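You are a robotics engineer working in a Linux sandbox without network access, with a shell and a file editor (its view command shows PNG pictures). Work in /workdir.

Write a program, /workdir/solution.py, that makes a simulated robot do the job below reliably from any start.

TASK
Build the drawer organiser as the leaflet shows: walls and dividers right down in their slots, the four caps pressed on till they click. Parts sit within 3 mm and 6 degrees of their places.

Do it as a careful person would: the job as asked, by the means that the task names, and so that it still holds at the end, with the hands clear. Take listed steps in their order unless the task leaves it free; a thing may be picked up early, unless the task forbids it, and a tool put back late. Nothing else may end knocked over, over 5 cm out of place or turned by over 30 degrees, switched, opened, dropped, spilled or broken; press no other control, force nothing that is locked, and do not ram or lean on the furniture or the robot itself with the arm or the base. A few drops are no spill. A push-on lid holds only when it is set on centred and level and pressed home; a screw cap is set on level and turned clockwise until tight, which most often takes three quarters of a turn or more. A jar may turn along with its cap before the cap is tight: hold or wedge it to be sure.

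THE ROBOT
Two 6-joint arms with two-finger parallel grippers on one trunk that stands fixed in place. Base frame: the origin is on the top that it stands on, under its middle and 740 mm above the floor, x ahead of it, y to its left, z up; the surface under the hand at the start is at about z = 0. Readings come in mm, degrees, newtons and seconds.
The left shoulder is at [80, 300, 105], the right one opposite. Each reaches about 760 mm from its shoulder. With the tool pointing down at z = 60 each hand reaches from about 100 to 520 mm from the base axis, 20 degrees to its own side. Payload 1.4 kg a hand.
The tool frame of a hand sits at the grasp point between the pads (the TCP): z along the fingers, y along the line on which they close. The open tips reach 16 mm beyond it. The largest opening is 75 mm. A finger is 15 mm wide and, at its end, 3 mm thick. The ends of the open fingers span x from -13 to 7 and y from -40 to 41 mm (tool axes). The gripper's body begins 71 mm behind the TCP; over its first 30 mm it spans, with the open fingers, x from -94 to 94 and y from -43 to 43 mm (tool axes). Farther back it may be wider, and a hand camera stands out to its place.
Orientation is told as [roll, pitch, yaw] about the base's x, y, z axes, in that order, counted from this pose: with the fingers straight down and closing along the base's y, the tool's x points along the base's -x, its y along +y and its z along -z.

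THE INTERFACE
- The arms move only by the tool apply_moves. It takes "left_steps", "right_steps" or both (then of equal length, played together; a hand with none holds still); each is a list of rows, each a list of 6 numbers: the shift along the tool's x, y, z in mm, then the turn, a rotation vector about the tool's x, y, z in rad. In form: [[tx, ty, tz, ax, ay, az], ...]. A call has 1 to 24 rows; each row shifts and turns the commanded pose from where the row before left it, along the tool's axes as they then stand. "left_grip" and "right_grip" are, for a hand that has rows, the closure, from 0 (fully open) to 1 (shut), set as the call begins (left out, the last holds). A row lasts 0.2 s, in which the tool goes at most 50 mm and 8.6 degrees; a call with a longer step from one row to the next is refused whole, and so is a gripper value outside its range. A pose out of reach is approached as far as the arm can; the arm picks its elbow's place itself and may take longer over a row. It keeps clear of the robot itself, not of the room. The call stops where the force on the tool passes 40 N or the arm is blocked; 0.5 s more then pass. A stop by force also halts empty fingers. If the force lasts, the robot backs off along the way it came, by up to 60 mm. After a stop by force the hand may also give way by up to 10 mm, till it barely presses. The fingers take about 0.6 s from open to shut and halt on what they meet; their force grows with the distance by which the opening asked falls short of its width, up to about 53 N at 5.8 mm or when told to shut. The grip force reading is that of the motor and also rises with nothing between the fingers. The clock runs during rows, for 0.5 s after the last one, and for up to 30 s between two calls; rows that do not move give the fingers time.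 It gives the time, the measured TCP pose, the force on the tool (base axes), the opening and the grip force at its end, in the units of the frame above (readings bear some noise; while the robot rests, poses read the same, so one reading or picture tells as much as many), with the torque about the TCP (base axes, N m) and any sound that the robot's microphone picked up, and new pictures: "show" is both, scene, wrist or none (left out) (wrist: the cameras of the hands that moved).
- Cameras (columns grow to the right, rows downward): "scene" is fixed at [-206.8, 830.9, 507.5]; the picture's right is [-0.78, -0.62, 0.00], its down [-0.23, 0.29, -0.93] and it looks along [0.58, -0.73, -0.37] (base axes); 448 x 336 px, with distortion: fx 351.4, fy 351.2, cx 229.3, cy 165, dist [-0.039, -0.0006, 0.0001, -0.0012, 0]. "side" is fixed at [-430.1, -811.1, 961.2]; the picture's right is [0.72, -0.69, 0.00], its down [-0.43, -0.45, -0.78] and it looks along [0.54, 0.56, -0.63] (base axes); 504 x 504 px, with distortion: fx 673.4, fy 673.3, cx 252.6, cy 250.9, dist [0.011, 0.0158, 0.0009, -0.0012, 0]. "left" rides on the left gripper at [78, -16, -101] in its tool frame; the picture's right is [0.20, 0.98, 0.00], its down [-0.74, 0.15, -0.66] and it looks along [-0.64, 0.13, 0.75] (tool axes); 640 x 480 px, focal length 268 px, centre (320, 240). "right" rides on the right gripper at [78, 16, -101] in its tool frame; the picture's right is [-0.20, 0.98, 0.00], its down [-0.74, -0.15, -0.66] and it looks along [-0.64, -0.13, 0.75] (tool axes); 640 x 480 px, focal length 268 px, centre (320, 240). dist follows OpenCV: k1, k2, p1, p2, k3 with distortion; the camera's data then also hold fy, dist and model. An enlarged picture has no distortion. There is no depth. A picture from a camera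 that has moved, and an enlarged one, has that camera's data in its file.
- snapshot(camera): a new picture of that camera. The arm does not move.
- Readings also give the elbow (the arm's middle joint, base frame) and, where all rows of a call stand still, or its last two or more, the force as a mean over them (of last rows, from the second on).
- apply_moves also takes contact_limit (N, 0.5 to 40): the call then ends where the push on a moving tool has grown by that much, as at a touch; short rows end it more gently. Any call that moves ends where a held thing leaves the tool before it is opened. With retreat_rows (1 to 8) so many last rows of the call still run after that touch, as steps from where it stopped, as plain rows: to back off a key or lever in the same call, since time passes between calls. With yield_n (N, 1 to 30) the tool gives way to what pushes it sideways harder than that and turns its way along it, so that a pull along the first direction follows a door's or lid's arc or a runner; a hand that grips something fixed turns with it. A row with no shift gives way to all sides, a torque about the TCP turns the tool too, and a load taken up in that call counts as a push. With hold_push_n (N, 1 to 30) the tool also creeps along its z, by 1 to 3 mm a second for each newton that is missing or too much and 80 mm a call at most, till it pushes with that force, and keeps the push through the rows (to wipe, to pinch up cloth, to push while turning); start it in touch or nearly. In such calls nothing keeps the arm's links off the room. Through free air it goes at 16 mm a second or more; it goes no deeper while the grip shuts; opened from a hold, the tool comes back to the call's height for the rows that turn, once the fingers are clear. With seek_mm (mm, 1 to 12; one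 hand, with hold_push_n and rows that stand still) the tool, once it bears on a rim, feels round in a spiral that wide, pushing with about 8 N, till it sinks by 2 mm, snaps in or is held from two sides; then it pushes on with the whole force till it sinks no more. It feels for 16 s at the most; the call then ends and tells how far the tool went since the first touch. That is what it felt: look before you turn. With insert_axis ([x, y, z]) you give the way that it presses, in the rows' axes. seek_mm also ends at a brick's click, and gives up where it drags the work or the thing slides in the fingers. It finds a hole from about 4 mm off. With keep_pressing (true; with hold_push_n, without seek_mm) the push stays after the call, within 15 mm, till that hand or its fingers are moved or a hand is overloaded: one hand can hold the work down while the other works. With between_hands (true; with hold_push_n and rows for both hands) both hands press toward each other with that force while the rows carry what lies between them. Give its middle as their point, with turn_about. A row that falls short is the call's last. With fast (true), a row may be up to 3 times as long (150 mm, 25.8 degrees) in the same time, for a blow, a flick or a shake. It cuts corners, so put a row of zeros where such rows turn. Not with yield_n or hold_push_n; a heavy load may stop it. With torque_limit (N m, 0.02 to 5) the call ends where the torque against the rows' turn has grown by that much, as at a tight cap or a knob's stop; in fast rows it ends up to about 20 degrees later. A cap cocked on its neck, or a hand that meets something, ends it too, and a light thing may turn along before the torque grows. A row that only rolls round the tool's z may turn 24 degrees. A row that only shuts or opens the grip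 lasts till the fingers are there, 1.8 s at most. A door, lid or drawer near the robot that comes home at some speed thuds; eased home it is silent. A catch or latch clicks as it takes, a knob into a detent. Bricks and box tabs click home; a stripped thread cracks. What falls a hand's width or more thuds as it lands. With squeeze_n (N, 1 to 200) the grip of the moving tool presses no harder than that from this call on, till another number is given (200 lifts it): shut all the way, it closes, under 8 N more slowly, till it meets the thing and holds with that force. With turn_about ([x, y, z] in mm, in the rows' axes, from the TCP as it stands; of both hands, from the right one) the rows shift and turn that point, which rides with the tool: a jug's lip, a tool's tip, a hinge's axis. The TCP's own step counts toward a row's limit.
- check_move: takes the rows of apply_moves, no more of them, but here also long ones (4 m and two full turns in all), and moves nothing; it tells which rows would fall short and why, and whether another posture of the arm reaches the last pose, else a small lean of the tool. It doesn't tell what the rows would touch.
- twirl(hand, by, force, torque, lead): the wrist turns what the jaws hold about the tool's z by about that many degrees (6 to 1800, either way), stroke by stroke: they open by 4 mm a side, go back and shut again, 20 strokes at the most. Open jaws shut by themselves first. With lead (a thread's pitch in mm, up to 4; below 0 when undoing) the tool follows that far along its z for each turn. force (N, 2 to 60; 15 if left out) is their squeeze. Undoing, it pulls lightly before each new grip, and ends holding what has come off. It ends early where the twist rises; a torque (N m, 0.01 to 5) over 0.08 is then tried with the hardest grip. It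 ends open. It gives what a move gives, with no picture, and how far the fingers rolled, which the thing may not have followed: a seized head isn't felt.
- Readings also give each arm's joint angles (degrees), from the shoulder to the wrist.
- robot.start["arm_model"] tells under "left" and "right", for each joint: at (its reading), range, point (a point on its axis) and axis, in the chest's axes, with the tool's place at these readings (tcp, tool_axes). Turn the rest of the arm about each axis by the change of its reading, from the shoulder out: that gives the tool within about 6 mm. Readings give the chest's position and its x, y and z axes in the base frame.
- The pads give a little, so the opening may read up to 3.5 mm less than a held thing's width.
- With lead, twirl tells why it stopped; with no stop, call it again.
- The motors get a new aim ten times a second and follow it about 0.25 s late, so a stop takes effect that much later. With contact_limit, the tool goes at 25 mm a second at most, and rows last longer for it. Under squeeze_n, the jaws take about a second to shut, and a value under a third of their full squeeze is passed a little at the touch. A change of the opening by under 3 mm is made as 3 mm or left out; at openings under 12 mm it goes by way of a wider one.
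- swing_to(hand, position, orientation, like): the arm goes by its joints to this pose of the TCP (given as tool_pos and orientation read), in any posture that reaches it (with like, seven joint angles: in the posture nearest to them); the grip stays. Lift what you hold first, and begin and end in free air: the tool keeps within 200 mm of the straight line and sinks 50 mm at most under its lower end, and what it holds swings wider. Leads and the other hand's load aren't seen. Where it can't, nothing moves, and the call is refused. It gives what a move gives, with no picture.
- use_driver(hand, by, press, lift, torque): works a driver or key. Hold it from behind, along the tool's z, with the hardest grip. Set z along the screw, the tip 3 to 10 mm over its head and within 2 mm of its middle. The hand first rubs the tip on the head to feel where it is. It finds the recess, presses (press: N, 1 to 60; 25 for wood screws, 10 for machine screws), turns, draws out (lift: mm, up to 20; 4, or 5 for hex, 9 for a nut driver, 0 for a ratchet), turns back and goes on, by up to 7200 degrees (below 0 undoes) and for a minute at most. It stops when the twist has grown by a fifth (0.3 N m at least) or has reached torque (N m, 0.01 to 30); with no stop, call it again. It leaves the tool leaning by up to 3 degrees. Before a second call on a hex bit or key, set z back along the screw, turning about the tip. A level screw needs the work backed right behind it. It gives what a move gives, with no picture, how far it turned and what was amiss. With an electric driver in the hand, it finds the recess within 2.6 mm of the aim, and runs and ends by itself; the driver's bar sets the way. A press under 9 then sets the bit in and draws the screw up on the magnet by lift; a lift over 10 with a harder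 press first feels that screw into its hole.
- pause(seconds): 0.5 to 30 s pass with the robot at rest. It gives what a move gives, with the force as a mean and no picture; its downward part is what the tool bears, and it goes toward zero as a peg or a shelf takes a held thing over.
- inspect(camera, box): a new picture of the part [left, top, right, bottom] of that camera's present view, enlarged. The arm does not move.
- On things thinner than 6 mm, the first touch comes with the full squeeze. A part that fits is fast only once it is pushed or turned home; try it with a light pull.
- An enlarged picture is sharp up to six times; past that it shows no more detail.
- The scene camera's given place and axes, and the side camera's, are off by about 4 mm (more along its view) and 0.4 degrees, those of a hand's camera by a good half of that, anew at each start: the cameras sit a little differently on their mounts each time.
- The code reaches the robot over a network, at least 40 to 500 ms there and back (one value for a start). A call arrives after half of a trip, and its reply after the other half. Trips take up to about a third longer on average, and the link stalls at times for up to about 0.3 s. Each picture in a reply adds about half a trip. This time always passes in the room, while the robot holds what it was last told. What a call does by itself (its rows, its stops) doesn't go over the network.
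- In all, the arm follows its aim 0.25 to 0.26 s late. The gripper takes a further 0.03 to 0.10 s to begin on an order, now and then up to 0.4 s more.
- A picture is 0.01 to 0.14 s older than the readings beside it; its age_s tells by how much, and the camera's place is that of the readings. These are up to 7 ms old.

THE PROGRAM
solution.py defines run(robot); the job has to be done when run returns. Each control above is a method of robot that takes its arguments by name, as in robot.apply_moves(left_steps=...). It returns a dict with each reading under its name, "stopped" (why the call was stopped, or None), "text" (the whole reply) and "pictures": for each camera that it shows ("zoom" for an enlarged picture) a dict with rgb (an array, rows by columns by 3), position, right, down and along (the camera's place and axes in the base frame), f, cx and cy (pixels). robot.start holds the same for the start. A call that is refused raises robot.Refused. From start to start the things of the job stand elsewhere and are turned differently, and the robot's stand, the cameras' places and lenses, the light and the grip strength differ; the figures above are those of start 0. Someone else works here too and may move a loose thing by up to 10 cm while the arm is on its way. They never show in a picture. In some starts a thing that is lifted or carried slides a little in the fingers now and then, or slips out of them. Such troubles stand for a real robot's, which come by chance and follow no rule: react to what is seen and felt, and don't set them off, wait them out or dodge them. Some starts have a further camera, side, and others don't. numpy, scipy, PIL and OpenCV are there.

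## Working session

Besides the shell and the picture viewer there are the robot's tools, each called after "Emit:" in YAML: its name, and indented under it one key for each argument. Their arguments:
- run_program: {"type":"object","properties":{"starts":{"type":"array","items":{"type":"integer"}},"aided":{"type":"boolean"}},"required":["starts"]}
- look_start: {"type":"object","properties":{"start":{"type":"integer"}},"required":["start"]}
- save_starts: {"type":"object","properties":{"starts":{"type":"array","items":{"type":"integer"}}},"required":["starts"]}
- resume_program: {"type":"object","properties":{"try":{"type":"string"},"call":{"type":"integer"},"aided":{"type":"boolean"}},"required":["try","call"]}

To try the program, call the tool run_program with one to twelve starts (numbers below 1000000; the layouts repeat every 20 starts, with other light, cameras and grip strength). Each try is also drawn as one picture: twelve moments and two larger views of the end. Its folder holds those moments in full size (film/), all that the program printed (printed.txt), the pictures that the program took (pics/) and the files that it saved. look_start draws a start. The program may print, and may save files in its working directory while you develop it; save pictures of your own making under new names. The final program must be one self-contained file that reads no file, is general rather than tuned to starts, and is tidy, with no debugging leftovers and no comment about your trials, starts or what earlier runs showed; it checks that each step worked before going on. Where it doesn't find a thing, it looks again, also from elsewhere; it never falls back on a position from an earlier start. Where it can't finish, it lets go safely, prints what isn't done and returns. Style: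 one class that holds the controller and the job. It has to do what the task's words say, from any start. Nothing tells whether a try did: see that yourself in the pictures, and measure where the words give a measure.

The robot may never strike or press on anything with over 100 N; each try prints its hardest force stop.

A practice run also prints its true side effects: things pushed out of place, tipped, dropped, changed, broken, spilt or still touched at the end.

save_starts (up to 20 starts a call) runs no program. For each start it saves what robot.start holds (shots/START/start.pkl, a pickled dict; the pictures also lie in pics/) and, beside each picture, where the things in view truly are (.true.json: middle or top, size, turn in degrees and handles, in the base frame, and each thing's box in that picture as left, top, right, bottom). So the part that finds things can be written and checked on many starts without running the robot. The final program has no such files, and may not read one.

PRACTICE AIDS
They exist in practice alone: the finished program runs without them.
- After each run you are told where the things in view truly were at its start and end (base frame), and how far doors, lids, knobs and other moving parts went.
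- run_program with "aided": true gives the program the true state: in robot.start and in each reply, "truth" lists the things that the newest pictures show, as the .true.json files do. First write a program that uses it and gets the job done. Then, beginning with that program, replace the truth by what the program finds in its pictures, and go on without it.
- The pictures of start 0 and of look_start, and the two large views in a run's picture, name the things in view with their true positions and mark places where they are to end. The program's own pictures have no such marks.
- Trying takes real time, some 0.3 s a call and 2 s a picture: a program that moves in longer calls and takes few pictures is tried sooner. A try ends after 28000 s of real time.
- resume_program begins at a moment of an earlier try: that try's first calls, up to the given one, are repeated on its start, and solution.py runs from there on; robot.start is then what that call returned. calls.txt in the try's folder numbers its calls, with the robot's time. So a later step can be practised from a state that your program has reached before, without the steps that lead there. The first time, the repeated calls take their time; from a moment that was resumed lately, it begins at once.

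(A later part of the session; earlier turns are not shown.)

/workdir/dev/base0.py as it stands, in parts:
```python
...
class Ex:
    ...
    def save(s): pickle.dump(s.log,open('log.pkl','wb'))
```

Emit:
run_program:
  starts: [500,501,502,503,504,505,506,507,508,509]
  aided: false

```text
start 500: the program ran to its end; ended at 1981 s after 1202 calls; force stops 0; side effects: none; picture: runs/058_start500/film.png
truly, at the start (base frame, mm): organiser bottom middle [310.0, -68.0, 6.0], turned -1.0 degrees; corner post middle [377.0, 328.0, 41.0], turned -166.0 degrees; corner post middle [435.0, 96.0, 32.0], turned 102.0 degrees; corner post middle [405.0, 224.0, 41.0], turned -90.0 degrees; corner post middle [375.0, 130.0, 41.0], turned -27.0 degrees; long organiser wall middle [248.0, 255.0, 37.0], turned -90.0 degrees; short organiser wall middle [353.0, -248.0, 37.0], turned -11.0 degrees; long organiser wall middle [294.0, 255.0, 37.0], turned -90.0 degrees; short organiser wall middle [344.0, -295.0, 37.0], turned -11.0 degrees; long divider middle [340.0, 255.0, 37.0], turned -90.0 degrees; cross divider middle [335.0, -342.0, 37.0], turned -11.0 degrees; cross divider middle [326.0, -389.0, 37.0], turned -11.0 degrees; cross divider middle [317.0, -436.0, 37.0], turned -11.0 degrees; post cap middle [438.0, 359.0, 18.0], turned 39.0 degrees; post cap middle [470.0, 286.0, 19.0], turned -90.0 degrees; post cap middle [470.0, 224.0, 19.0], turned -90.0 degrees
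truly, at the end (base frame, mm): organiser bottom middle [310.0, -68.0, 6.0], turned -1.0 degrees; corner post middle [431.0, -158.0, 35.0], turned 89.0 degrees; corner post middle [434.0, 18.0, 35.0], turned 179.0 degrees; corner post middle [188.0, 23.0, 35.0], turned -91.0 degrees; corner post middle [185.0, -153.0, 35.0], turned -1.0 degrees; long organiser wall middle [311.0, 20.0, 40.0], turned -1.0 degrees; short organiser wall middle [433.0, -69.0, 40.0], turned 89.0 degrees; long organiser wall middle [308.0, -156.0, 40.0], turned -1.0 degrees; short organiser wall middle [187.0, -66.0, 40.0], turned 89.0 degrees; long divider middle [310.0, -68.0, 40.0], turned -1.0 degrees; cross divider middle [356.0, -68.0, 40.0], turned 89.0 degrees; cross divider middle [294.0, -67.0, 40.0], turned 89.0 degrees; cross divider middle [240.0, -66.0, 40.0], turned 89.0 degrees; post cap middle [434.0, 18.0, 68.0], turned -91.0 degrees; post cap middle [185.0, -153.0, 68.0], turned 179.0 degrees; post cap middle [431.0, -158.0, 68.0], turned 179.0 degrees
The organiser is built.

start 501: the program ran to its end; ended at 1816 s after 1022 calls; force stops 0; side effects: none; picture: runs/058_start501/film.png
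truly, at the start (base frame, mm): organiser bottom middle [351.0, 23.0, 6.0], turned -177.0 degrees; corner post middle [405.0, 448.0, 41.0], turned -90.0 degrees; corner post middle [390.0, 201.0, 32.0], turned -43.0 degrees; corner post middle [405.0, 324.0, 41.0], turned -90.0 degrees; corner post middle [405.0, 262.0, 41.0], turned -90.0 degrees; long organiser wall middle [248.0, 355.0, 37.0], turned -90.0 degrees; short organiser wall middle [335.0, -160.0, 37.0], turned 0.0 degrees; long organiser wall middle [294.0, 355.0, 37.0], turned -90.0 degrees; short organiser wall middle [335.0, -208.0, 37.0], turned 0.0 degrees; long divider middle [340.0, 355.0, 37.0], turned -90.0 degrees; cross divider middle [335.0, -256.0, 37.0], turned 0.0 degrees; cross divider middle [334.0, -304.0, 37.0], turned 0.0 degrees; cross divider middle [334.0, -352.0, 37.0], turned 0.0 degrees; post cap middle [496.0, 455.0, 18.0], turned -170.0 degrees; post cap middle [431.0, 376.0, 18.0], turned 86.0 degrees; post cap middle [470.0, 324.0, 19.0], turned -90.0 degrees
truly, at the end (base frame, mm): organiser bottom middle [351.0, 23.0, 6.0], turned -177.0 degrees; corner post middle [223.0, 104.0, 35.0], turned -87.0 degrees; corner post middle [469.0, 118.0, 35.0], turned -177.0 degrees; corner post middle [479.0, -58.0, 35.0], turned 93.0 degrees; corner post middle [233.0, -72.0, 35.0], turned 3.0 degrees; long organiser wall middle [356.0, -65.0, 40.0], turned -177.0 degrees; short organiser wall middle [474.0, 31.0, 40.0], turned 93.0 degrees; long organiser wall middle [346.0, 111.0, 40.0], turned -177.0 degrees; short organiser wall middle [228.0, 16.0, 40.0], turned 93.0 degrees; long divider middle [351.0, 24.0, 40.0], turned -177.0 degrees; cross divider middle [420.0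, 28.0, 40.0], turned 93.0 degrees; cross divider middle [367.0, 25.0, 40.0], turned 93.0 degrees; cross divider middle [305.0, 21.0, 40.0], turned 93.0 degrees; post cap middle [479.0, -58.0, 68.0], turned -177.0 degrees; post cap middle [469.0, 118.0, 68.0], turned 93.0 degrees; post cap middle [223.0, 104.0, 68.0], turned -87.0 degrees
The organiser is built.

start 502: the program ran to its end; ended at 1745 s after 1077 calls; force stops 0; side effects: none; picture: runs/058_start502/film.png
truly, at the start (base frame, mm): organiser bottom middle [325.0, 47.0, 6.0], turned 91.0 degrees; corner post middle [405.0, 448.0, 41.0], turned -90.0 degrees; corner post middle [470.0, 234.0, 41.0], turned -148.0 degrees; corner post middle [369.0, 308.0, 38.0], turned -5.0 degrees; corner post middle [384.0, 166.0, 24.0], turned 30.0 degrees; long organiser wall middle [248.0, 355.0, 37.0], turned -90.0 degrees; short organiser wall middle [283.0, -167.0, 37.0], turned 4.0 degrees; long organiser wall middle [294.0, 355.0, 37.0], turned -90.0 degrees; short organiser wall middle [286.0, -214.0, 37.0], turned 4.0 degrees; long divider middle [338.0, 355.0, 37.0], turned -90.0 degrees; cross divider middle [289.0, -262.0, 37.0], turned 4.0 degrees; cross divider middle [293.0, -310.0, 37.0], turned 4.0 degrees; cross divider middle [296.0, -358.0, 37.0], turned 4.0 degrees; post cap middle [470.0, 448.0, 19.0], turned -90.0 degrees; post cap middle [446.0, 361.0, 17.0], turned 33.0 degrees; post cap middle [494.0, 306.0, 17.0], turned 55.0 degrees
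truly, at the end (base frame, mm): organiser bottom middle [325.0, 47.0, 6.0], turned 91.0 degrees; corner post middle [240.0, -77.0, 35.0], turned 0.0 degrees; corner post middle [411.0, 172.0, 35.0], turned -178.0 degrees; corner post middle [235.0, 169.0, 35.0], turned -89.0 degrees; corner post middle [416.0, -74.0, 35.0], turned 91.0 degrees; long organiser wall middle [414.0, 49.0, 40.0], turned 91.0 degrees; short organiser wall middle [328.0, -76.0, 40.0], turned 1.0 degrees; long organiser wall middle [237.0, 46.0, 40.0], turned 91.0 degrees; short organiser wall middle [323.0, 170.0, 40.0], turned 1.0 degrees; long divider middle [325.0, 48.0, 40.0], turned 91.0 degrees; cross divider middle [327.0, -22.0, 40.0], turned 1.0 degrees; cross divider middle [326.0, 32.0, 40.0], turned 1.0 degrees; cross divider middle [324.0, 94.0, 40.0], turned 1.0 degrees; post cap middle [240.0, -77.0, 68.0], turned -180.0 degrees; post cap middle [411.0, 172.0, 68.0], turned 92.0 degrees; post cap middle [235.0, 169.0, 68.0], turned 91.0 degrees
The organiser is built.

start 503: the program ran to its end; ended at 2255 s after 1419 calls; force stops 0; side effects: none; picture: runs/058_start503/film.png
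truly, at the start (base frame, mm): organiser bottom middle [360.0, -50.0, 6.0], turned -90.0 degrees; corner post middle [398.0, 350.0, 41.0], turned -93.0 degrees; corner post middle [524.0, 85.0, 32.0], turned -73.0 degrees; corner post middle [392.0, 226.0, 41.0], turned -93.0 degrees; corner post middle [389.0, 164.0, 41.0], turned -93.0 degrees; long organiser wall middle [237.0, 265.0, 37.0], turned -93.0 degrees; short organiser wall middle [322.0, -244.0, 37.0], turned -7.0 degrees; long organiser wall middle [283.0, 263.0, 37.0], turned -93.0 degrees; short organiser wall middle [316.0, -292.0, 37.0], turned -7.0 degrees; long divider middle [329.0, 260.0, 37.0], turned -93.0 degrees; cross divider middle [310.0, -339.0, 37.0], turned -7.0 degrees; cross divider middle [304.0, -387.0, 37.0], turned -7.0 degrees; cross divider middle [298.0, -435.0, 37.0], turned -7.0 degrees; post cap middle [463.0, 347.0, 19.0], turned -93.0 degrees; post cap middle [434.0, 277.0, 18.0], turned -80.0 degrees; post cap middle [481.0, 227.0, 17.0], turned 2.0 degrees
truly, at the end (base frame, mm): organiser bottom middle [358.0, 60.0, 6.0], turned -95.0 degrees; corner post middle [259.0, -54.0, 35.0], turned -5.0 degrees; corner post middle [457.0, 175.0, 35.0], turned 175.0 degrees; corner post middle [434.0, -71.0, 35.0], turned 85.0 degrees; corner post middle [282.0, 191.0, 35.0], turned -95.0 degrees; long organiser wall middle [446.0, 52.0, 40.0], turned -95.0 degrees; short organiser wall middle [370.0, 183.0, 40.0], turned -5.0 degrees; long organiser wall middle [270.0, 68.0, 40.0], turned -95.0 degrees; short organiser wall middle [347.0, -62.0, 40.0], turned -6.0 degrees; long divider middle [358.0, 60.0, 40.0], turned -95.0 degrees; cross divider middle [364.0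, 130.0, 40.0], turned 175.0 degrees; cross divider middle [354.0, 15.0, 40.0], turned -5.0 degrees; cross divider middle [359.0, 77.0, 40.0], turned -5.0 degrees; post cap middle [434.0, -71.0, 68.0], turned -95.0 degrees; post cap middle [457.0, 175.0, 68.0], turned -95.0 degrees; post cap middle [282.0, 191.0, 68.0], turned -5.0 degrees
The organiser is built.

start 504: the program ran to its end; ended at 1888 s after 1063 calls; force stops 0; side effects: none; picture: runs/058_start504/film.png
truly, at the start (base frame, mm): organiser bottom middle [371.0, -158.0, 6.0], turned -1.0 degrees; corner post middle [355.0, 248.0, 41.0], turned -90.0 degrees; corner post middle [355.0, 186.0, 41.0], turned -90.0 degrees; corner post middle [393.0, 7.0, 18.0], turned 29.0 degrees; corner post middle [319.0, 56.0, 37.0], turned 90.0 degrees; long organiser wall middle [198.0, 155.0, 37.0], turned -90.0 degrees; short organiser wall middle [239.0, -365.0, 37.0], turned 5.0 degrees; long organiser wall middle [244.0, 155.0, 37.0], turned -90.0 degrees; short organiser wall middle [243.0, -412.0, 37.0], turned 5.0 degrees; long divider middle [288.0, 155.0, 37.0], turned -90.0 degrees; cross divider middle [247.0, -460.0, 37.0], turned 5.0 degrees; cross divider middle [250.0, -508.0, 37.0], turned 5.0 degrees; cross divider middle [254.0, -556.0, 37.0], turned 5.0 degrees; post cap middle [451.0, 240.0, 18.0], turned 85.0 degrees; post cap middle [420.0, 186.0, 19.0], turned -90.0 degrees; post cap middle [383.0, 136.0, 18.0], turned 122.0 degrees
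truly, at the end (base frame, mm): organiser bottom middle [371.0, -158.0, 6.0], turned -1.0 degrees; corner post middle [492.0, -248.0, 35.0], turned 89.0 degrees; corner post middle [496.0, -72.0, 35.0], turned 179.0 degrees; corner post middle [250.0, -67.0, 35.0], turned -91.0 degrees; corner post middle [246.0, -243.0, 35.0], turned -2.0 degrees; long organiser wall middle [373.0, -69.0, 40.0], turned 179.0 degrees; short organiser wall middle [494.0, -160.0, 40.0], turned -91.0 degrees; long organiser wall middle [369.0, -246.0, 40.0], turned 179.0 degrees; short organiser wall middle [248.0, -154.0, 40.0], turned 89.0 degrees; long divider middle [371.0, -157.0, 40.0], turned 179.0 degrees; cross divider middle [441.0, -159.0, 40.0], turned -91.0 degrees; cross divider middle [387.0, -158.0, 40.0], turned 89.0 degrees; cross divider middle [325.0, -156.0, 40.0], turned 89.0 degrees; post cap middle [246.0, -243.0, 68.0], turned -2.0 degrees; post cap middle [250.0, -67.0, 68.0], turned 179.0 degrees; post cap middle [492.0, -248.0, 68.0], turned 89.0 degrees
The organiser is built.

start 505: the program ran to its end; ended at 2011 s after 1064 calls; force stops 0; side effects: none; picture: runs/058_start505/film.png
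truly, at the start (base frame, mm): organiser bottom middle [393.0, 20.0, 6.0], turned -176.0 degrees; corner post middle [405.0, 448.0, 41.0], turned -90.0 degrees; corner post middle [405.0, 386.0, 41.0], turned -90.0 degrees; corner post middle [443.0, 232.0, 41.0], turned 159.0 degrees; corner post middle [438.0, 280.0, 41.0], turned -21.0 degrees; long organiser wall middle [248.0, 355.0, 37.0], turned -90.0 degrees; short organiser wall middle [341.0, -155.0, 37.0], turned 4.0 degrees; long organiser wall middle [294.0, 355.0, 37.0], turned -90.0 degrees; short organiser wall middle [344.0, -203.0, 37.0], turned 4.0 degrees; long divider middle [340.0, 355.0, 37.0], turned -90.0 degrees; cross divider middle [347.0, -251.0, 37.0], turned 4.0 degrees; cross divider middle [351.0, -298.0, 37.0], turned 4.0 degrees; cross divider middle [354.0, -346.0, 37.0], turned 4.0 degrees; post cap middle [470.0, 448.0, 19.0], turned -90.0 degrees; post cap middle [501.0, 386.0, 18.0], turned 59.0 degrees; post cap middle [527.0, 277.0, 15.0], turned 97.0 degrees
truly, at the end (base frame, mm): organiser bottom middle [393.0, 20.0, 6.0], turned -176.0 degrees; corner post middle [277.0, -78.0, 35.0], turned 4.0 degrees; corner post middle [264.0, 98.0, 35.0], turned -86.0 degrees; corner post middle [523.0, -59.0, 35.0], turned 94.0 degrees; corner post middle [509.0, 116.0, 35.0], turned -176.0 degrees; long organiser wall middle [400.0, -69.0, 40.0], turned -176.0 degrees; short organiser wall middle [516.0, 28.0, 40.0], turned -86.0 degrees; long organiser wall middle [387.0, 107.0, 40.0], turned -176.0 degrees; short organiser wall middle [270.0, 11.0, 40.0], turned 94.0 degrees; long divider middle [394.0, 19.0, 40.0], turned -176.0 degrees; cross divider middle [464.0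, 24.0, 40.0], turned 94.0 degrees; cross divider middle [410.0, 20.0, 40.0], turned 94.0 degrees; cross divider middle [348.0, 16.0, 40.0], turned 94.0 degrees; post cap middle [277.0, -78.0, 68.0], turned -176.0 degrees; post cap middle [509.0, 116.0, 68.0], turned 94.0 degrees; post cap middle [264.0, 98.0, 68.0], turned 94.0 degrees
The organiser is built.

start 506: the program ran to its end; ended at 2361 s after 1282 calls; force stops 0; side effects: none; picture: runs/058_start506/film.png
truly, at the start (base frame, mm): organiser bottom middle [355.0, -167.0, 6.0], turned 3.0 degrees; corner post middle [405.0, 248.0, 41.0], turned -90.0 degrees; corner post middle [405.0, 186.0, 41.0], turned -90.0 degrees; corner post middle [365.0, 93.0, 21.0], turned 18.0 degrees; corner post middle [455.0, -7.0, 12.0], turned 60.0 degrees; long organiser wall middle [248.0, 155.0, 37.0], turned -90.0 degrees; short organiser wall middle [282.0, -345.0, 37.0], turned 10.0 degrees; long organiser wall middle [294.0, 155.0, 37.0], turned -90.0 degrees; short organiser wall middle [290.0, -392.0, 37.0], turned 10.0 degrees; long divider middle [340.0, 155.0, 37.0], turned -90.0 degrees; cross divider middle [298.0, -440.0, 37.0], turned 10.0 degrees; cross divider middle [307.0, -487.0, 37.0], turned 10.0 degrees; cross divider middle [315.0, -534.0, 37.0], turned 10.0 degrees; post cap middle [470.0, 248.0, 19.0], turned -90.0 degrees; post cap middle [433.0, 146.0, 17.0], turned -8.0 degrees; post cap middle [470.0, 124.0, 19.0], turned -90.0 degrees
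truly, at the end (base frame, mm): organiser bottom middle [356.0, -167.0, 6.0], turned 3.0 degrees; corner post middle [483.0, -249.0, 35.0], turned 93.0 degrees; corner post middle [474.0, -73.0, 35.0], turned -177.0 degrees; corner post middle [228.0, -86.0, 35.0], turned -87.0 degrees; corner post middle [237.0, -262.0, 35.0], turned 3.0 degrees; long organiser wall middle [351.0, -79.0, 40.0], turned -177.0 degrees; short organiser wall middle [479.0, -161.0, 40.0], turned 93.0 degrees; long organiser wall middle [360.0, -255.0, 40.0], turned -177.0 degrees; short organiser wall middle [233.0, -174.0, 40.0], turned 93.0 degrees; long divider middle [356.0, -167.0, 40.0], turned -177.0 degrees; cross divider middle [426.0, -164.0, 40.0], turned 93.0 degrees; cross divider middle [372.0, -166.0, 40.0], turned 93.0 degrees; cross divider middle [310.0, -170.0, 40.0], turned 93.0 degrees; post cap middle [483.0, -249.0, 68.0], turned -177.0 degrees; post cap middle [474.0, -73.0, 68.0], turned 3.0 degrees; post cap middle [237.0, -262.0, 68.0], turned 93.0 degrees
The organiser is built.

start 507: the program ran to its end; ended at 1962 s after 1085 calls; force stops 0; side effects: none; picture: runs/058_start507/film.png
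truly, at the start (base frame, mm): organiser bottom middle [440.0, 56.0, 6.0], turned 89.0 degrees; corner post middle [405.0, 448.0, 41.0], turned -90.0 degrees; corner post middle [405.0, 386.0, 41.0], turned -90.0 degrees; corner post middle [405.0, 324.0, 41.0], turned -90.0 degrees; corner post middle [405.0, 262.0, 41.0], turned -90.0 degrees; long organiser wall middle [248.0, 355.0, 37.0], turned -90.0 degrees; short organiser wall middle [333.0, -158.0, 37.0], turned 12.0 degrees; long organiser wall middle [294.0, 355.0, 37.0], turned -90.0 degrees; short organiser wall middle [343.0, -205.0, 37.0], turned 12.0 degrees; long divider middle [340.0, 355.0, 37.0], turned -90.0 degrees; cross divider middle [352.0, -252.0, 37.0], turned 12.0 degrees; cross divider middle [362.0, -299.0, 37.0], turned 12.0 degrees; cross divider middle [372.0, -346.0, 37.0], turned 12.0 degrees; post cap middle [451.0, 465.0, 18.0], turned 60.0 degrees; post cap middle [500.0, 370.0, 18.0], turned -62.0 degrees; post cap middle [470.0, 324.0, 19.0], turned -90.0 degrees
truly, at the end (base frame, mm): organiser bottom middle [440.0, 56.0, 6.0], turned 89.0 degrees; corner post middle [354.0, 181.0, 35.0], turned -91.0 degrees; corner post middle [531.0, 177.0, 35.0], turned 179.0 degrees; corner post middle [526.0, -68.0, 35.0], turned 89.0 degrees; corner post middle [350.0, -65.0, 35.0], turned -1.0 degrees; long organiser wall middle [352.0, 58.0, 40.0], turned 89.0 degrees; short organiser wall middle [437.0, -67.0, 40.0], turned -1.0 degrees; long organiser wall middle [528.0, 54.0, 40.0], turned 89.0 degrees; short organiser wall middle [443.0, 179.0, 40.0], turned 179.0 degrees; long divider middle [440.0, 56.0, 40.0], turned 89.0 degrees; cross divider middle [438.0,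 -14.0, 40.0], turned -1.0 degrees; cross divider middle [440.0, 40.0, 40.0], turned -1.0 degrees; cross divider middle [442.0, 102.0, 40.0], turned -1.0 degrees; post cap middle [531.0, 177.0, 68.0], turned 89.0 degrees; post cap middle [354.0, 181.0, 68.0], turned -91.0 degrees; post cap middle [350.0, -65.0, 68.0], turned -91.0 degrees
The organiser is built.

start 508: the program ran to its end; ended at 1700 s after 1040 calls; force stops 0; side effects: none; picture: runs/058_start508/film.png
truly, at the start (base frame, mm): organiser bottom middle [374.0, -148.0, 6.0], turned -172.0 degrees; corner post middle [405.0, 298.0, 41.0], turned -90.0 degrees; corner post middle [535.0, 49.0, 32.0], turned 177.0 degrees; corner post middle [372.0, 183.0, 41.0], turned 11.0 degrees; corner post middle [377.0, 127.0, 41.0], turned 93.0 degrees; long organiser wall middle [248.0, 205.0, 37.0], turned -90.0 degrees; short organiser wall middle [294.0, -315.0, 37.0], turned -4.0 degrees; long organiser wall middle [294.0, 205.0, 37.0], turned -90.0 degrees; short organiser wall middle [291.0, -363.0, 37.0], turned -4.0 degrees; long divider middle [340.0, 205.0, 37.0], turned -90.0 degrees; cross divider middle [288.0, -410.0, 37.0], turned -4.0 degrees; cross divider middle [285.0, -458.0, 37.0], turned -4.0 degrees; cross divider middle [282.0, -506.0, 37.0], turned -4.0 degrees; post cap middle [502.0, 299.0, 18.0], turned 73.0 degrees; post cap middle [431.0, 241.0, 17.0], turned 69.0 degrees; post cap middle [470.0, 174.0, 19.0], turned -90.0 degrees
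truly, at the end (base frame, mm): organiser bottom middle [374.0, -148.0, 6.0], turned -172.0 degrees; corner post middle [239.0, -79.0, 35.0], turned -81.0 degrees; corner post middle [482.0, -43.0, 35.0], turned -171.0 degrees; corner post middle [265.0, -253.0, 35.0], turned 8.0 degrees; corner post middle [508.0, -217.0, 35.0], turned 99.0 degrees; long organiser wall middle [361.0, -61.0, 40.0], turned -171.0 degrees; short organiser wall middle [252.0, -166.0, 40.0], turned 98.0 degrees; long organiser wall middle [387.0, -235.0, 40.0], turned -171.0 degrees; short organiser wall middle [496.0, -130.0, 40.0], turned 98.0 degrees; long divider middle [374.0, -148.0, 40.0], turned -172.0 degrees; cross divider middle [443.0, -138.0, 40.0], turned 98.0 degrees; cross divider middle [390.0, -146.0, 40.0], turned 99.0 degrees; cross divider middle [328.0, -155.0, 40.0], turned 99.0 degrees; post cap middle [508.0, -217.0, 68.0], turned -81.0 degrees; post cap middle [482.0, -43.0, 68.0], turned 8.0 degrees; post cap middle [239.0, -79.0, 68.0], turned -172.0 degrees
The organiser is built.

start 509: the program ran to its end; ended at 1935 s after 997 calls; force stops 0; side effects: none; picture: runs/058_start509/film.png
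truly, at the start (base frame, mm): organiser bottom middle [325.0, -61.0, 6.0], turned -92.0 degrees; corner post middle [372.0, 363.0, 41.0], turned 8.0 degrees; corner post middle [405.0, 286.0, 41.0], turned -90.0 degrees; corner post middle [405.0, 224.0, 41.0], turned -90.0 degrees; corner post middle [462.0, 67.0, 12.0], turned 39.0 degrees; long organiser wall middle [248.0, 255.0, 37.0], turned -90.0 degrees; short organiser wall middle [338.0, -267.0, 37.0], turned -6.0 degrees; long organiser wall middle [294.0, 255.0, 37.0], turned -90.0 degrees; short organiser wall middle [332.0, -315.0, 37.0], turned -6.0 degrees; long divider middle [340.0, 255.0, 37.0], turned -90.0 degrees; cross divider middle [327.0, -363.0, 37.0], turned -6.0 degrees; cross divider middle [322.0, -411.0, 37.0], turned -6.0 degrees; cross divider middle [317.0, -458.0, 37.0], turned -6.0 degrees; post cap middle [470.0, 348.0, 19.0], turned -90.0 degrees; post cap middle [470.0, 286.0, 19.0], turned -90.0 degrees; post cap middle [470.0, 224.0, 19.0], turned -90.0 degrees
truly, at the end (base frame, mm): organiser bottom middle [325.0, -61.0, 6.0], turned -92.0 degrees; corner post middle [232.0, -181.0, 35.0], turned -2.0 degrees; corner post middle [408.0, -187.0, 35.0], turned 88.0 degrees; corner post middle [417.0, 59.0, 35.0], turned 178.0 degrees; corner post middle [241.0, 65.0, 35.0], turned -92.0 degrees; long organiser wall middle [413.0, -65.0, 40.0], turned -92.0 degrees; short organiser wall middle [319.0, -184.0, 40.0], turned -2.0 degrees; long organiser wall middle [236.0, -58.0, 40.0], turned -92.0 degrees; short organiser wall middle [329.0, 62.0, 40.0], turned -2.0 degrees; long divider middle [324.0, -61.0, 40.0], turned -92.0 degrees; cross divider middle [325.0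, -45.0, 40.0], turned -2.0 degrees; cross divider middle [327.0, 9.0, 40.0], turned -2.0 degrees; cross divider middle [322.0, -107.0, 40.0], turned -2.0 degrees; post cap middle [241.0, 65.0, 68.0], turned -2.0 degrees; post cap middle [408.0, -187.0, 68.0], turned 178.0 degrees; post cap middle [232.0, -181.0, 68.0], turned 178.0 degrees
The organiser is built.
```

```bash
cd /workdir/dev; cmp ../solution.py final_058.py && echo same; cat endviews2.py; python3 endviews2.py 058; ls ../runs/058_start503 | head; cat ../runs/058_start503/printed.txt
```

```text
same
import sys, glob, os, re
from PIL import Image, ImageDraw
run = sys.argv[1]
dirs = sorted(glob.glob(f'/workdir/runs/{run}_start*'))
W, H = 480, 360
per = 2
cols = 4
n = len(dirs) * per
rows = (n + cols - 1) // cols
out = Image.new('RGB', (cols * W, rows * H))
k = 0
for d in dirs:
    fs = sorted(glob.glob(d + '/pics/*.png'), key=lambda f: int(os.path.basename(f).split('_')[0]))
    pick = [[f for f in fs if h in os.path.basename(f)][-1] for h in ('left', 'right')]
    for f in pick:
        im = Image.open(f).convert('RGB'); im.thumbnail((W, H))
        ImageDraw.Draw(im).text((4, 4), d.split('start')[-1] + ' ' + os.path.basename(f), fill=(255, 255, 0))
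        out.paste(im, ((k % cols) * W, (k // cols) * H)); k += 1
out.save(f'/workdir/dev/end_{run}.png')
print(out.size)
(1920, 1800)
calls.txt
film
film.png
pics
printed.txt
solution.py
The organiser is built.
```

View /workdir/runs/058_start503/film.png

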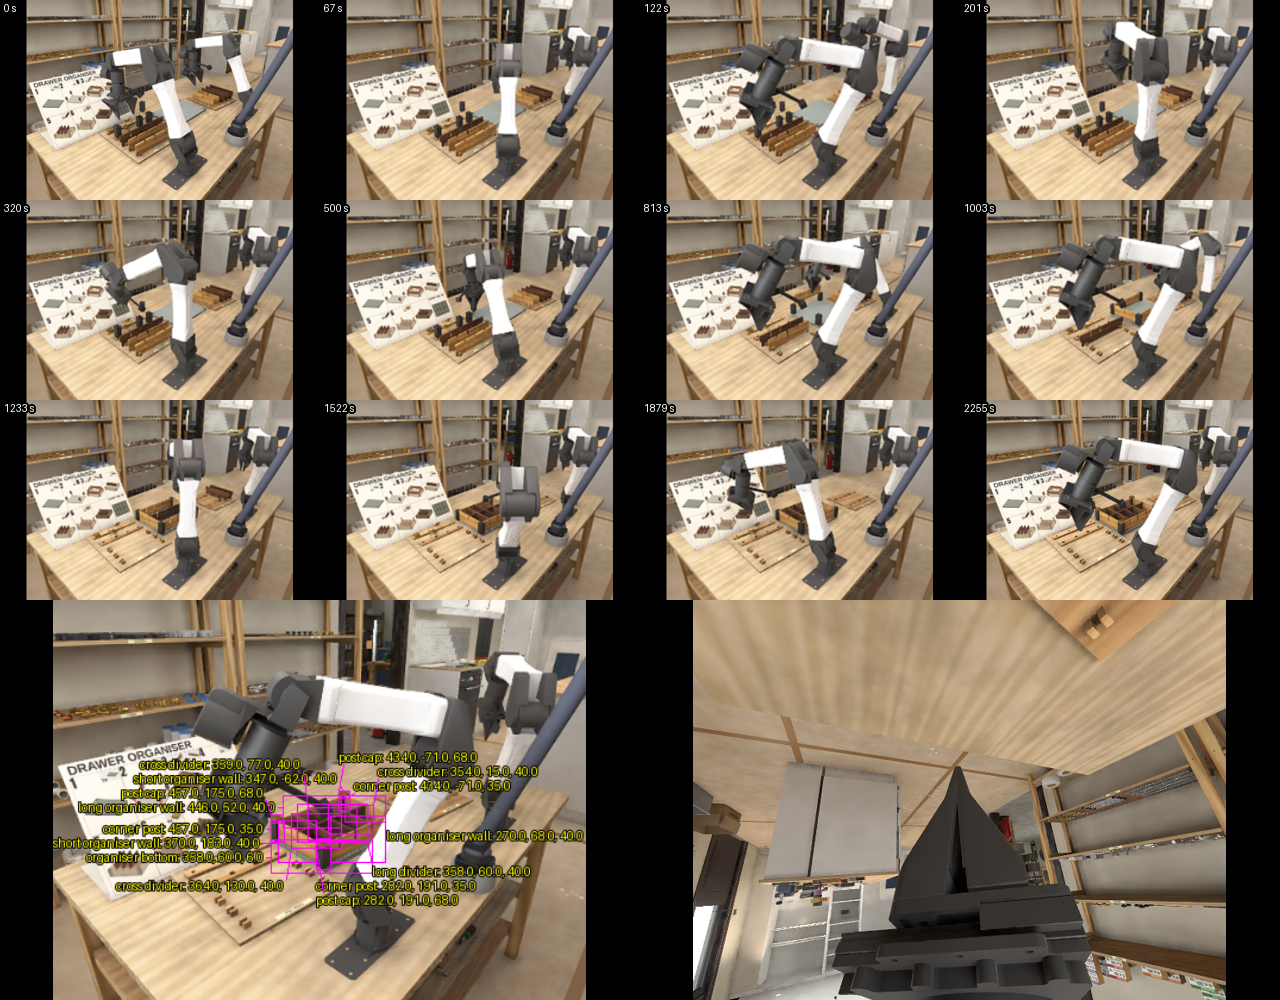

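```bash
cd /workdir/runs/058_start503; ls film; head -3 calls.txt; awk '{print}' calls.txt | sed -n '560,800p' | cut -c1-110 | awk 'NR%12==0'; cat /workdir/dev/mont3.py
```

```text
00_0s.png
01_67s.png
02_122s.png
03_201s.png
04_320s.png
05_500s.png
06_813s.png
07_1003s.png
08_1233s.png
09_1522s.png
10_1879s.png
11_2255s.png
1 0.1 s check_move
2 4.4 s apply_moves
3 4.6 s check_move
571 902.9 s apply_moves
583 921.9 s apply_moves
595 941.8 s apply_moves
607 963.6 s snapshot
619 979.6 s apply_moves
631 1000.2 s snapshot
643 1021.3 s snapshot
655 1034.8 s apply_moves
667 1052.8 s check_move
679 1083.4 s apply_moves
691 1099.6 s apply_moves
703 1113.1 s check_move
715 1135.2 s check_move
727 1160.7 s apply_moves
739 1176.0 s apply_moves
751 1192.6 s check_move
763 1214.3 s apply_moves
775 1230.1 s check_move
787 1250.5 s apply_moves
799 1271.2 s apply_moves
import sys, glob, os, numpy as np
from PIL import Image, ImageDraw
d = sys.argv[1]; ids = [int(x) for x in sys.argv[2:]]
fs = [f for i in ids for f in glob.glob(d + '/pics/*.png') if int(os.path.basename(f).split('_')[0]) == i]
W, H, cols = 480, 360, 4
out = Image.new('RGB', (cols * W, (len(fs) + cols - 1) // cols * H))
for k, f in enumerate(fs):
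    im = Image.open(f).convert('RGB').resize((W, H)); im=Image.fromarray(np.uint8(255*(np.array(im)/255)**.6))
    ImageDraw.Draw(im).text((4, 4), os.path.basename(f), fill=(255, 255, 0))
    out.paste(im, ((k % cols) * W, (k // cols) * H))
out.save('/workdir/dev/mont.png'); print(out.size, len(fs))
```

View /workdir/dev/end_058.png

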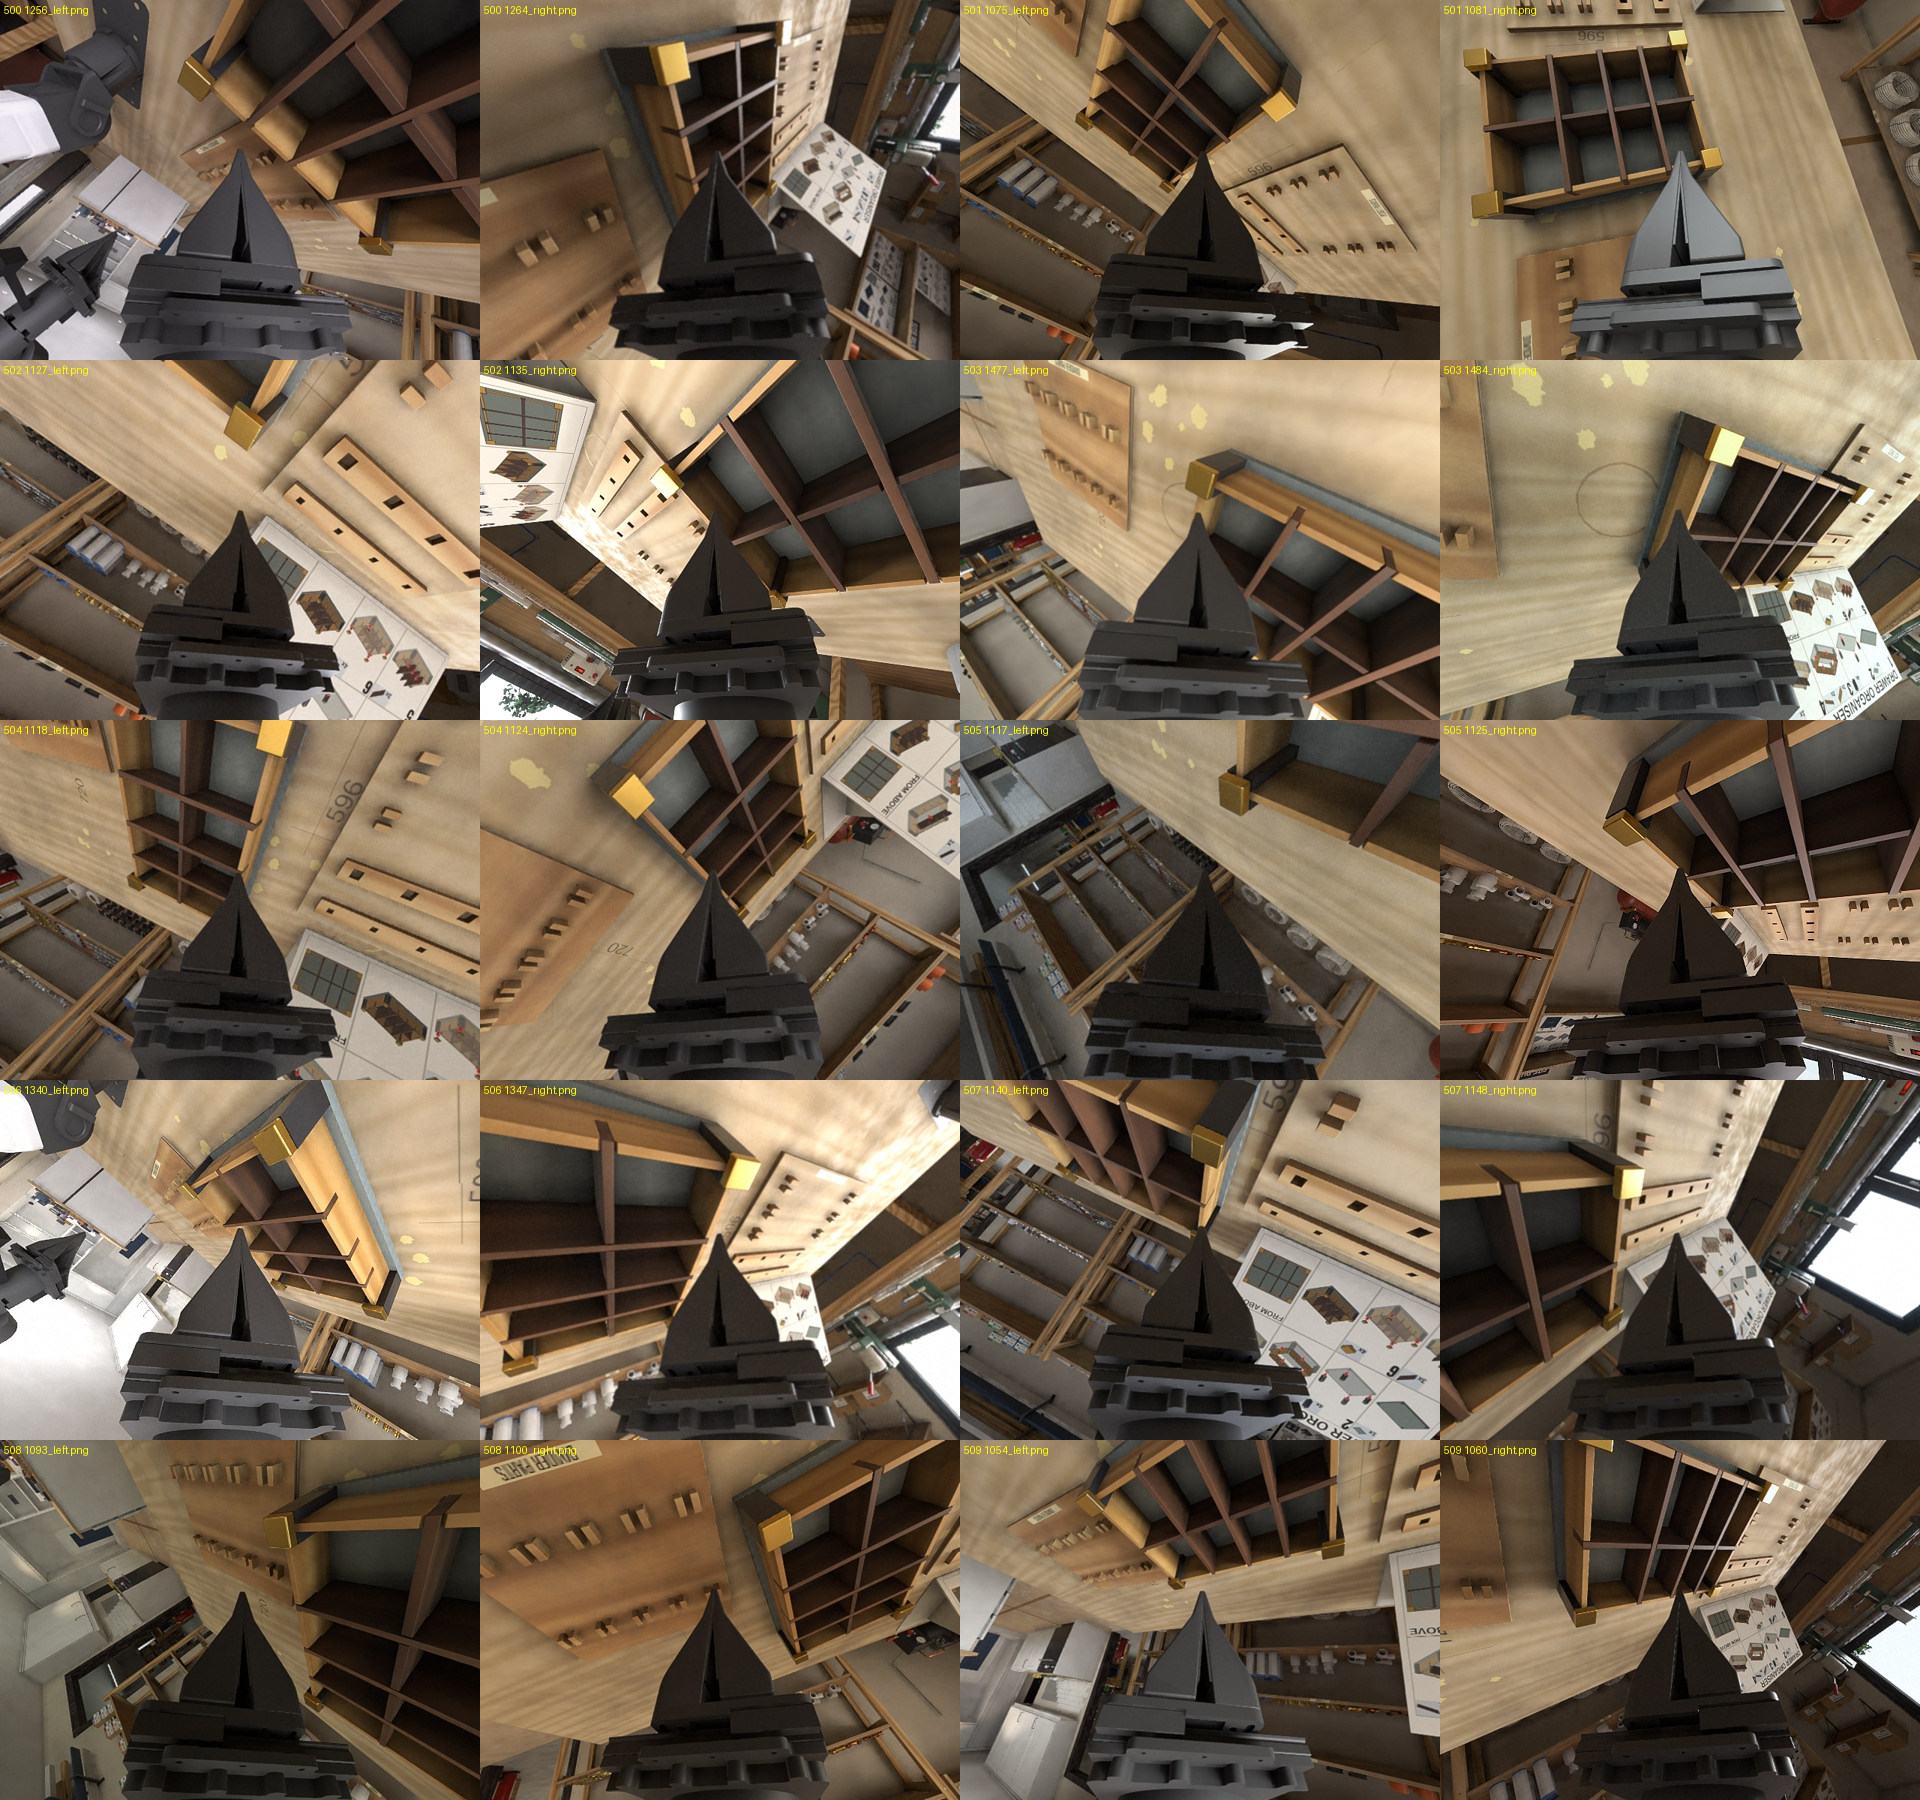

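```bash
cd /workdir/runs/058_start503; python3 - <<'EOF'
from PIL import Image
ims=[Image.open('film/'+f).convert('RGB') for f in ('00_0s.png','07_1003s.png','08_1233s.png','11_2255s.png')]
print(ims[0].size)
w,h=ims[0].size
out=Image.new('RGB',(w*4,h*4))
for k,im in enumerate(ims): out.paste(im.resize((w*2,h*2),Image.LANCZOS),((k%2)*w*2,(k//2)*h*2))
out.save('/workdir/dev/mont.png')
EOF
ls pics | grep png | awk -F_ '$1>640 && $1<830' | sort -n | tr '\n' ' '; cat pics/$(ls pics | grep json | sort -n | sed -n 100p) | head -c 900
```

```text
(640, 400)
652_left.png 659_left.png 660_left.png 683_right.png 691_right.png 692_right.png 696_left.png 697_right.png 698_right.png 699_zoom.png 722_left.png 729_right.png 735_left.png 742_left.png 743_left.png 764_left.png 769_right.png 775_left.png 776_zoom.png 783_right.png 784_zoom.png 787_right.png 798_right.png 799_right.png 803_left.png 804_right.png 805_right.png 806_zoom.png 812_right.png 815_zoom.png 816_right.png {"position": [209.0, 113.2, 142.7], "right": [-0.9646, 0.2227, 0.1413], "down": [0.1985, 0.2602, 0.9449], "along": [0.1736, 0.9396, -0.2951], "f": 268.0, "cx": 320.0, "cy": 240.0, "age_s": 0.025}
```

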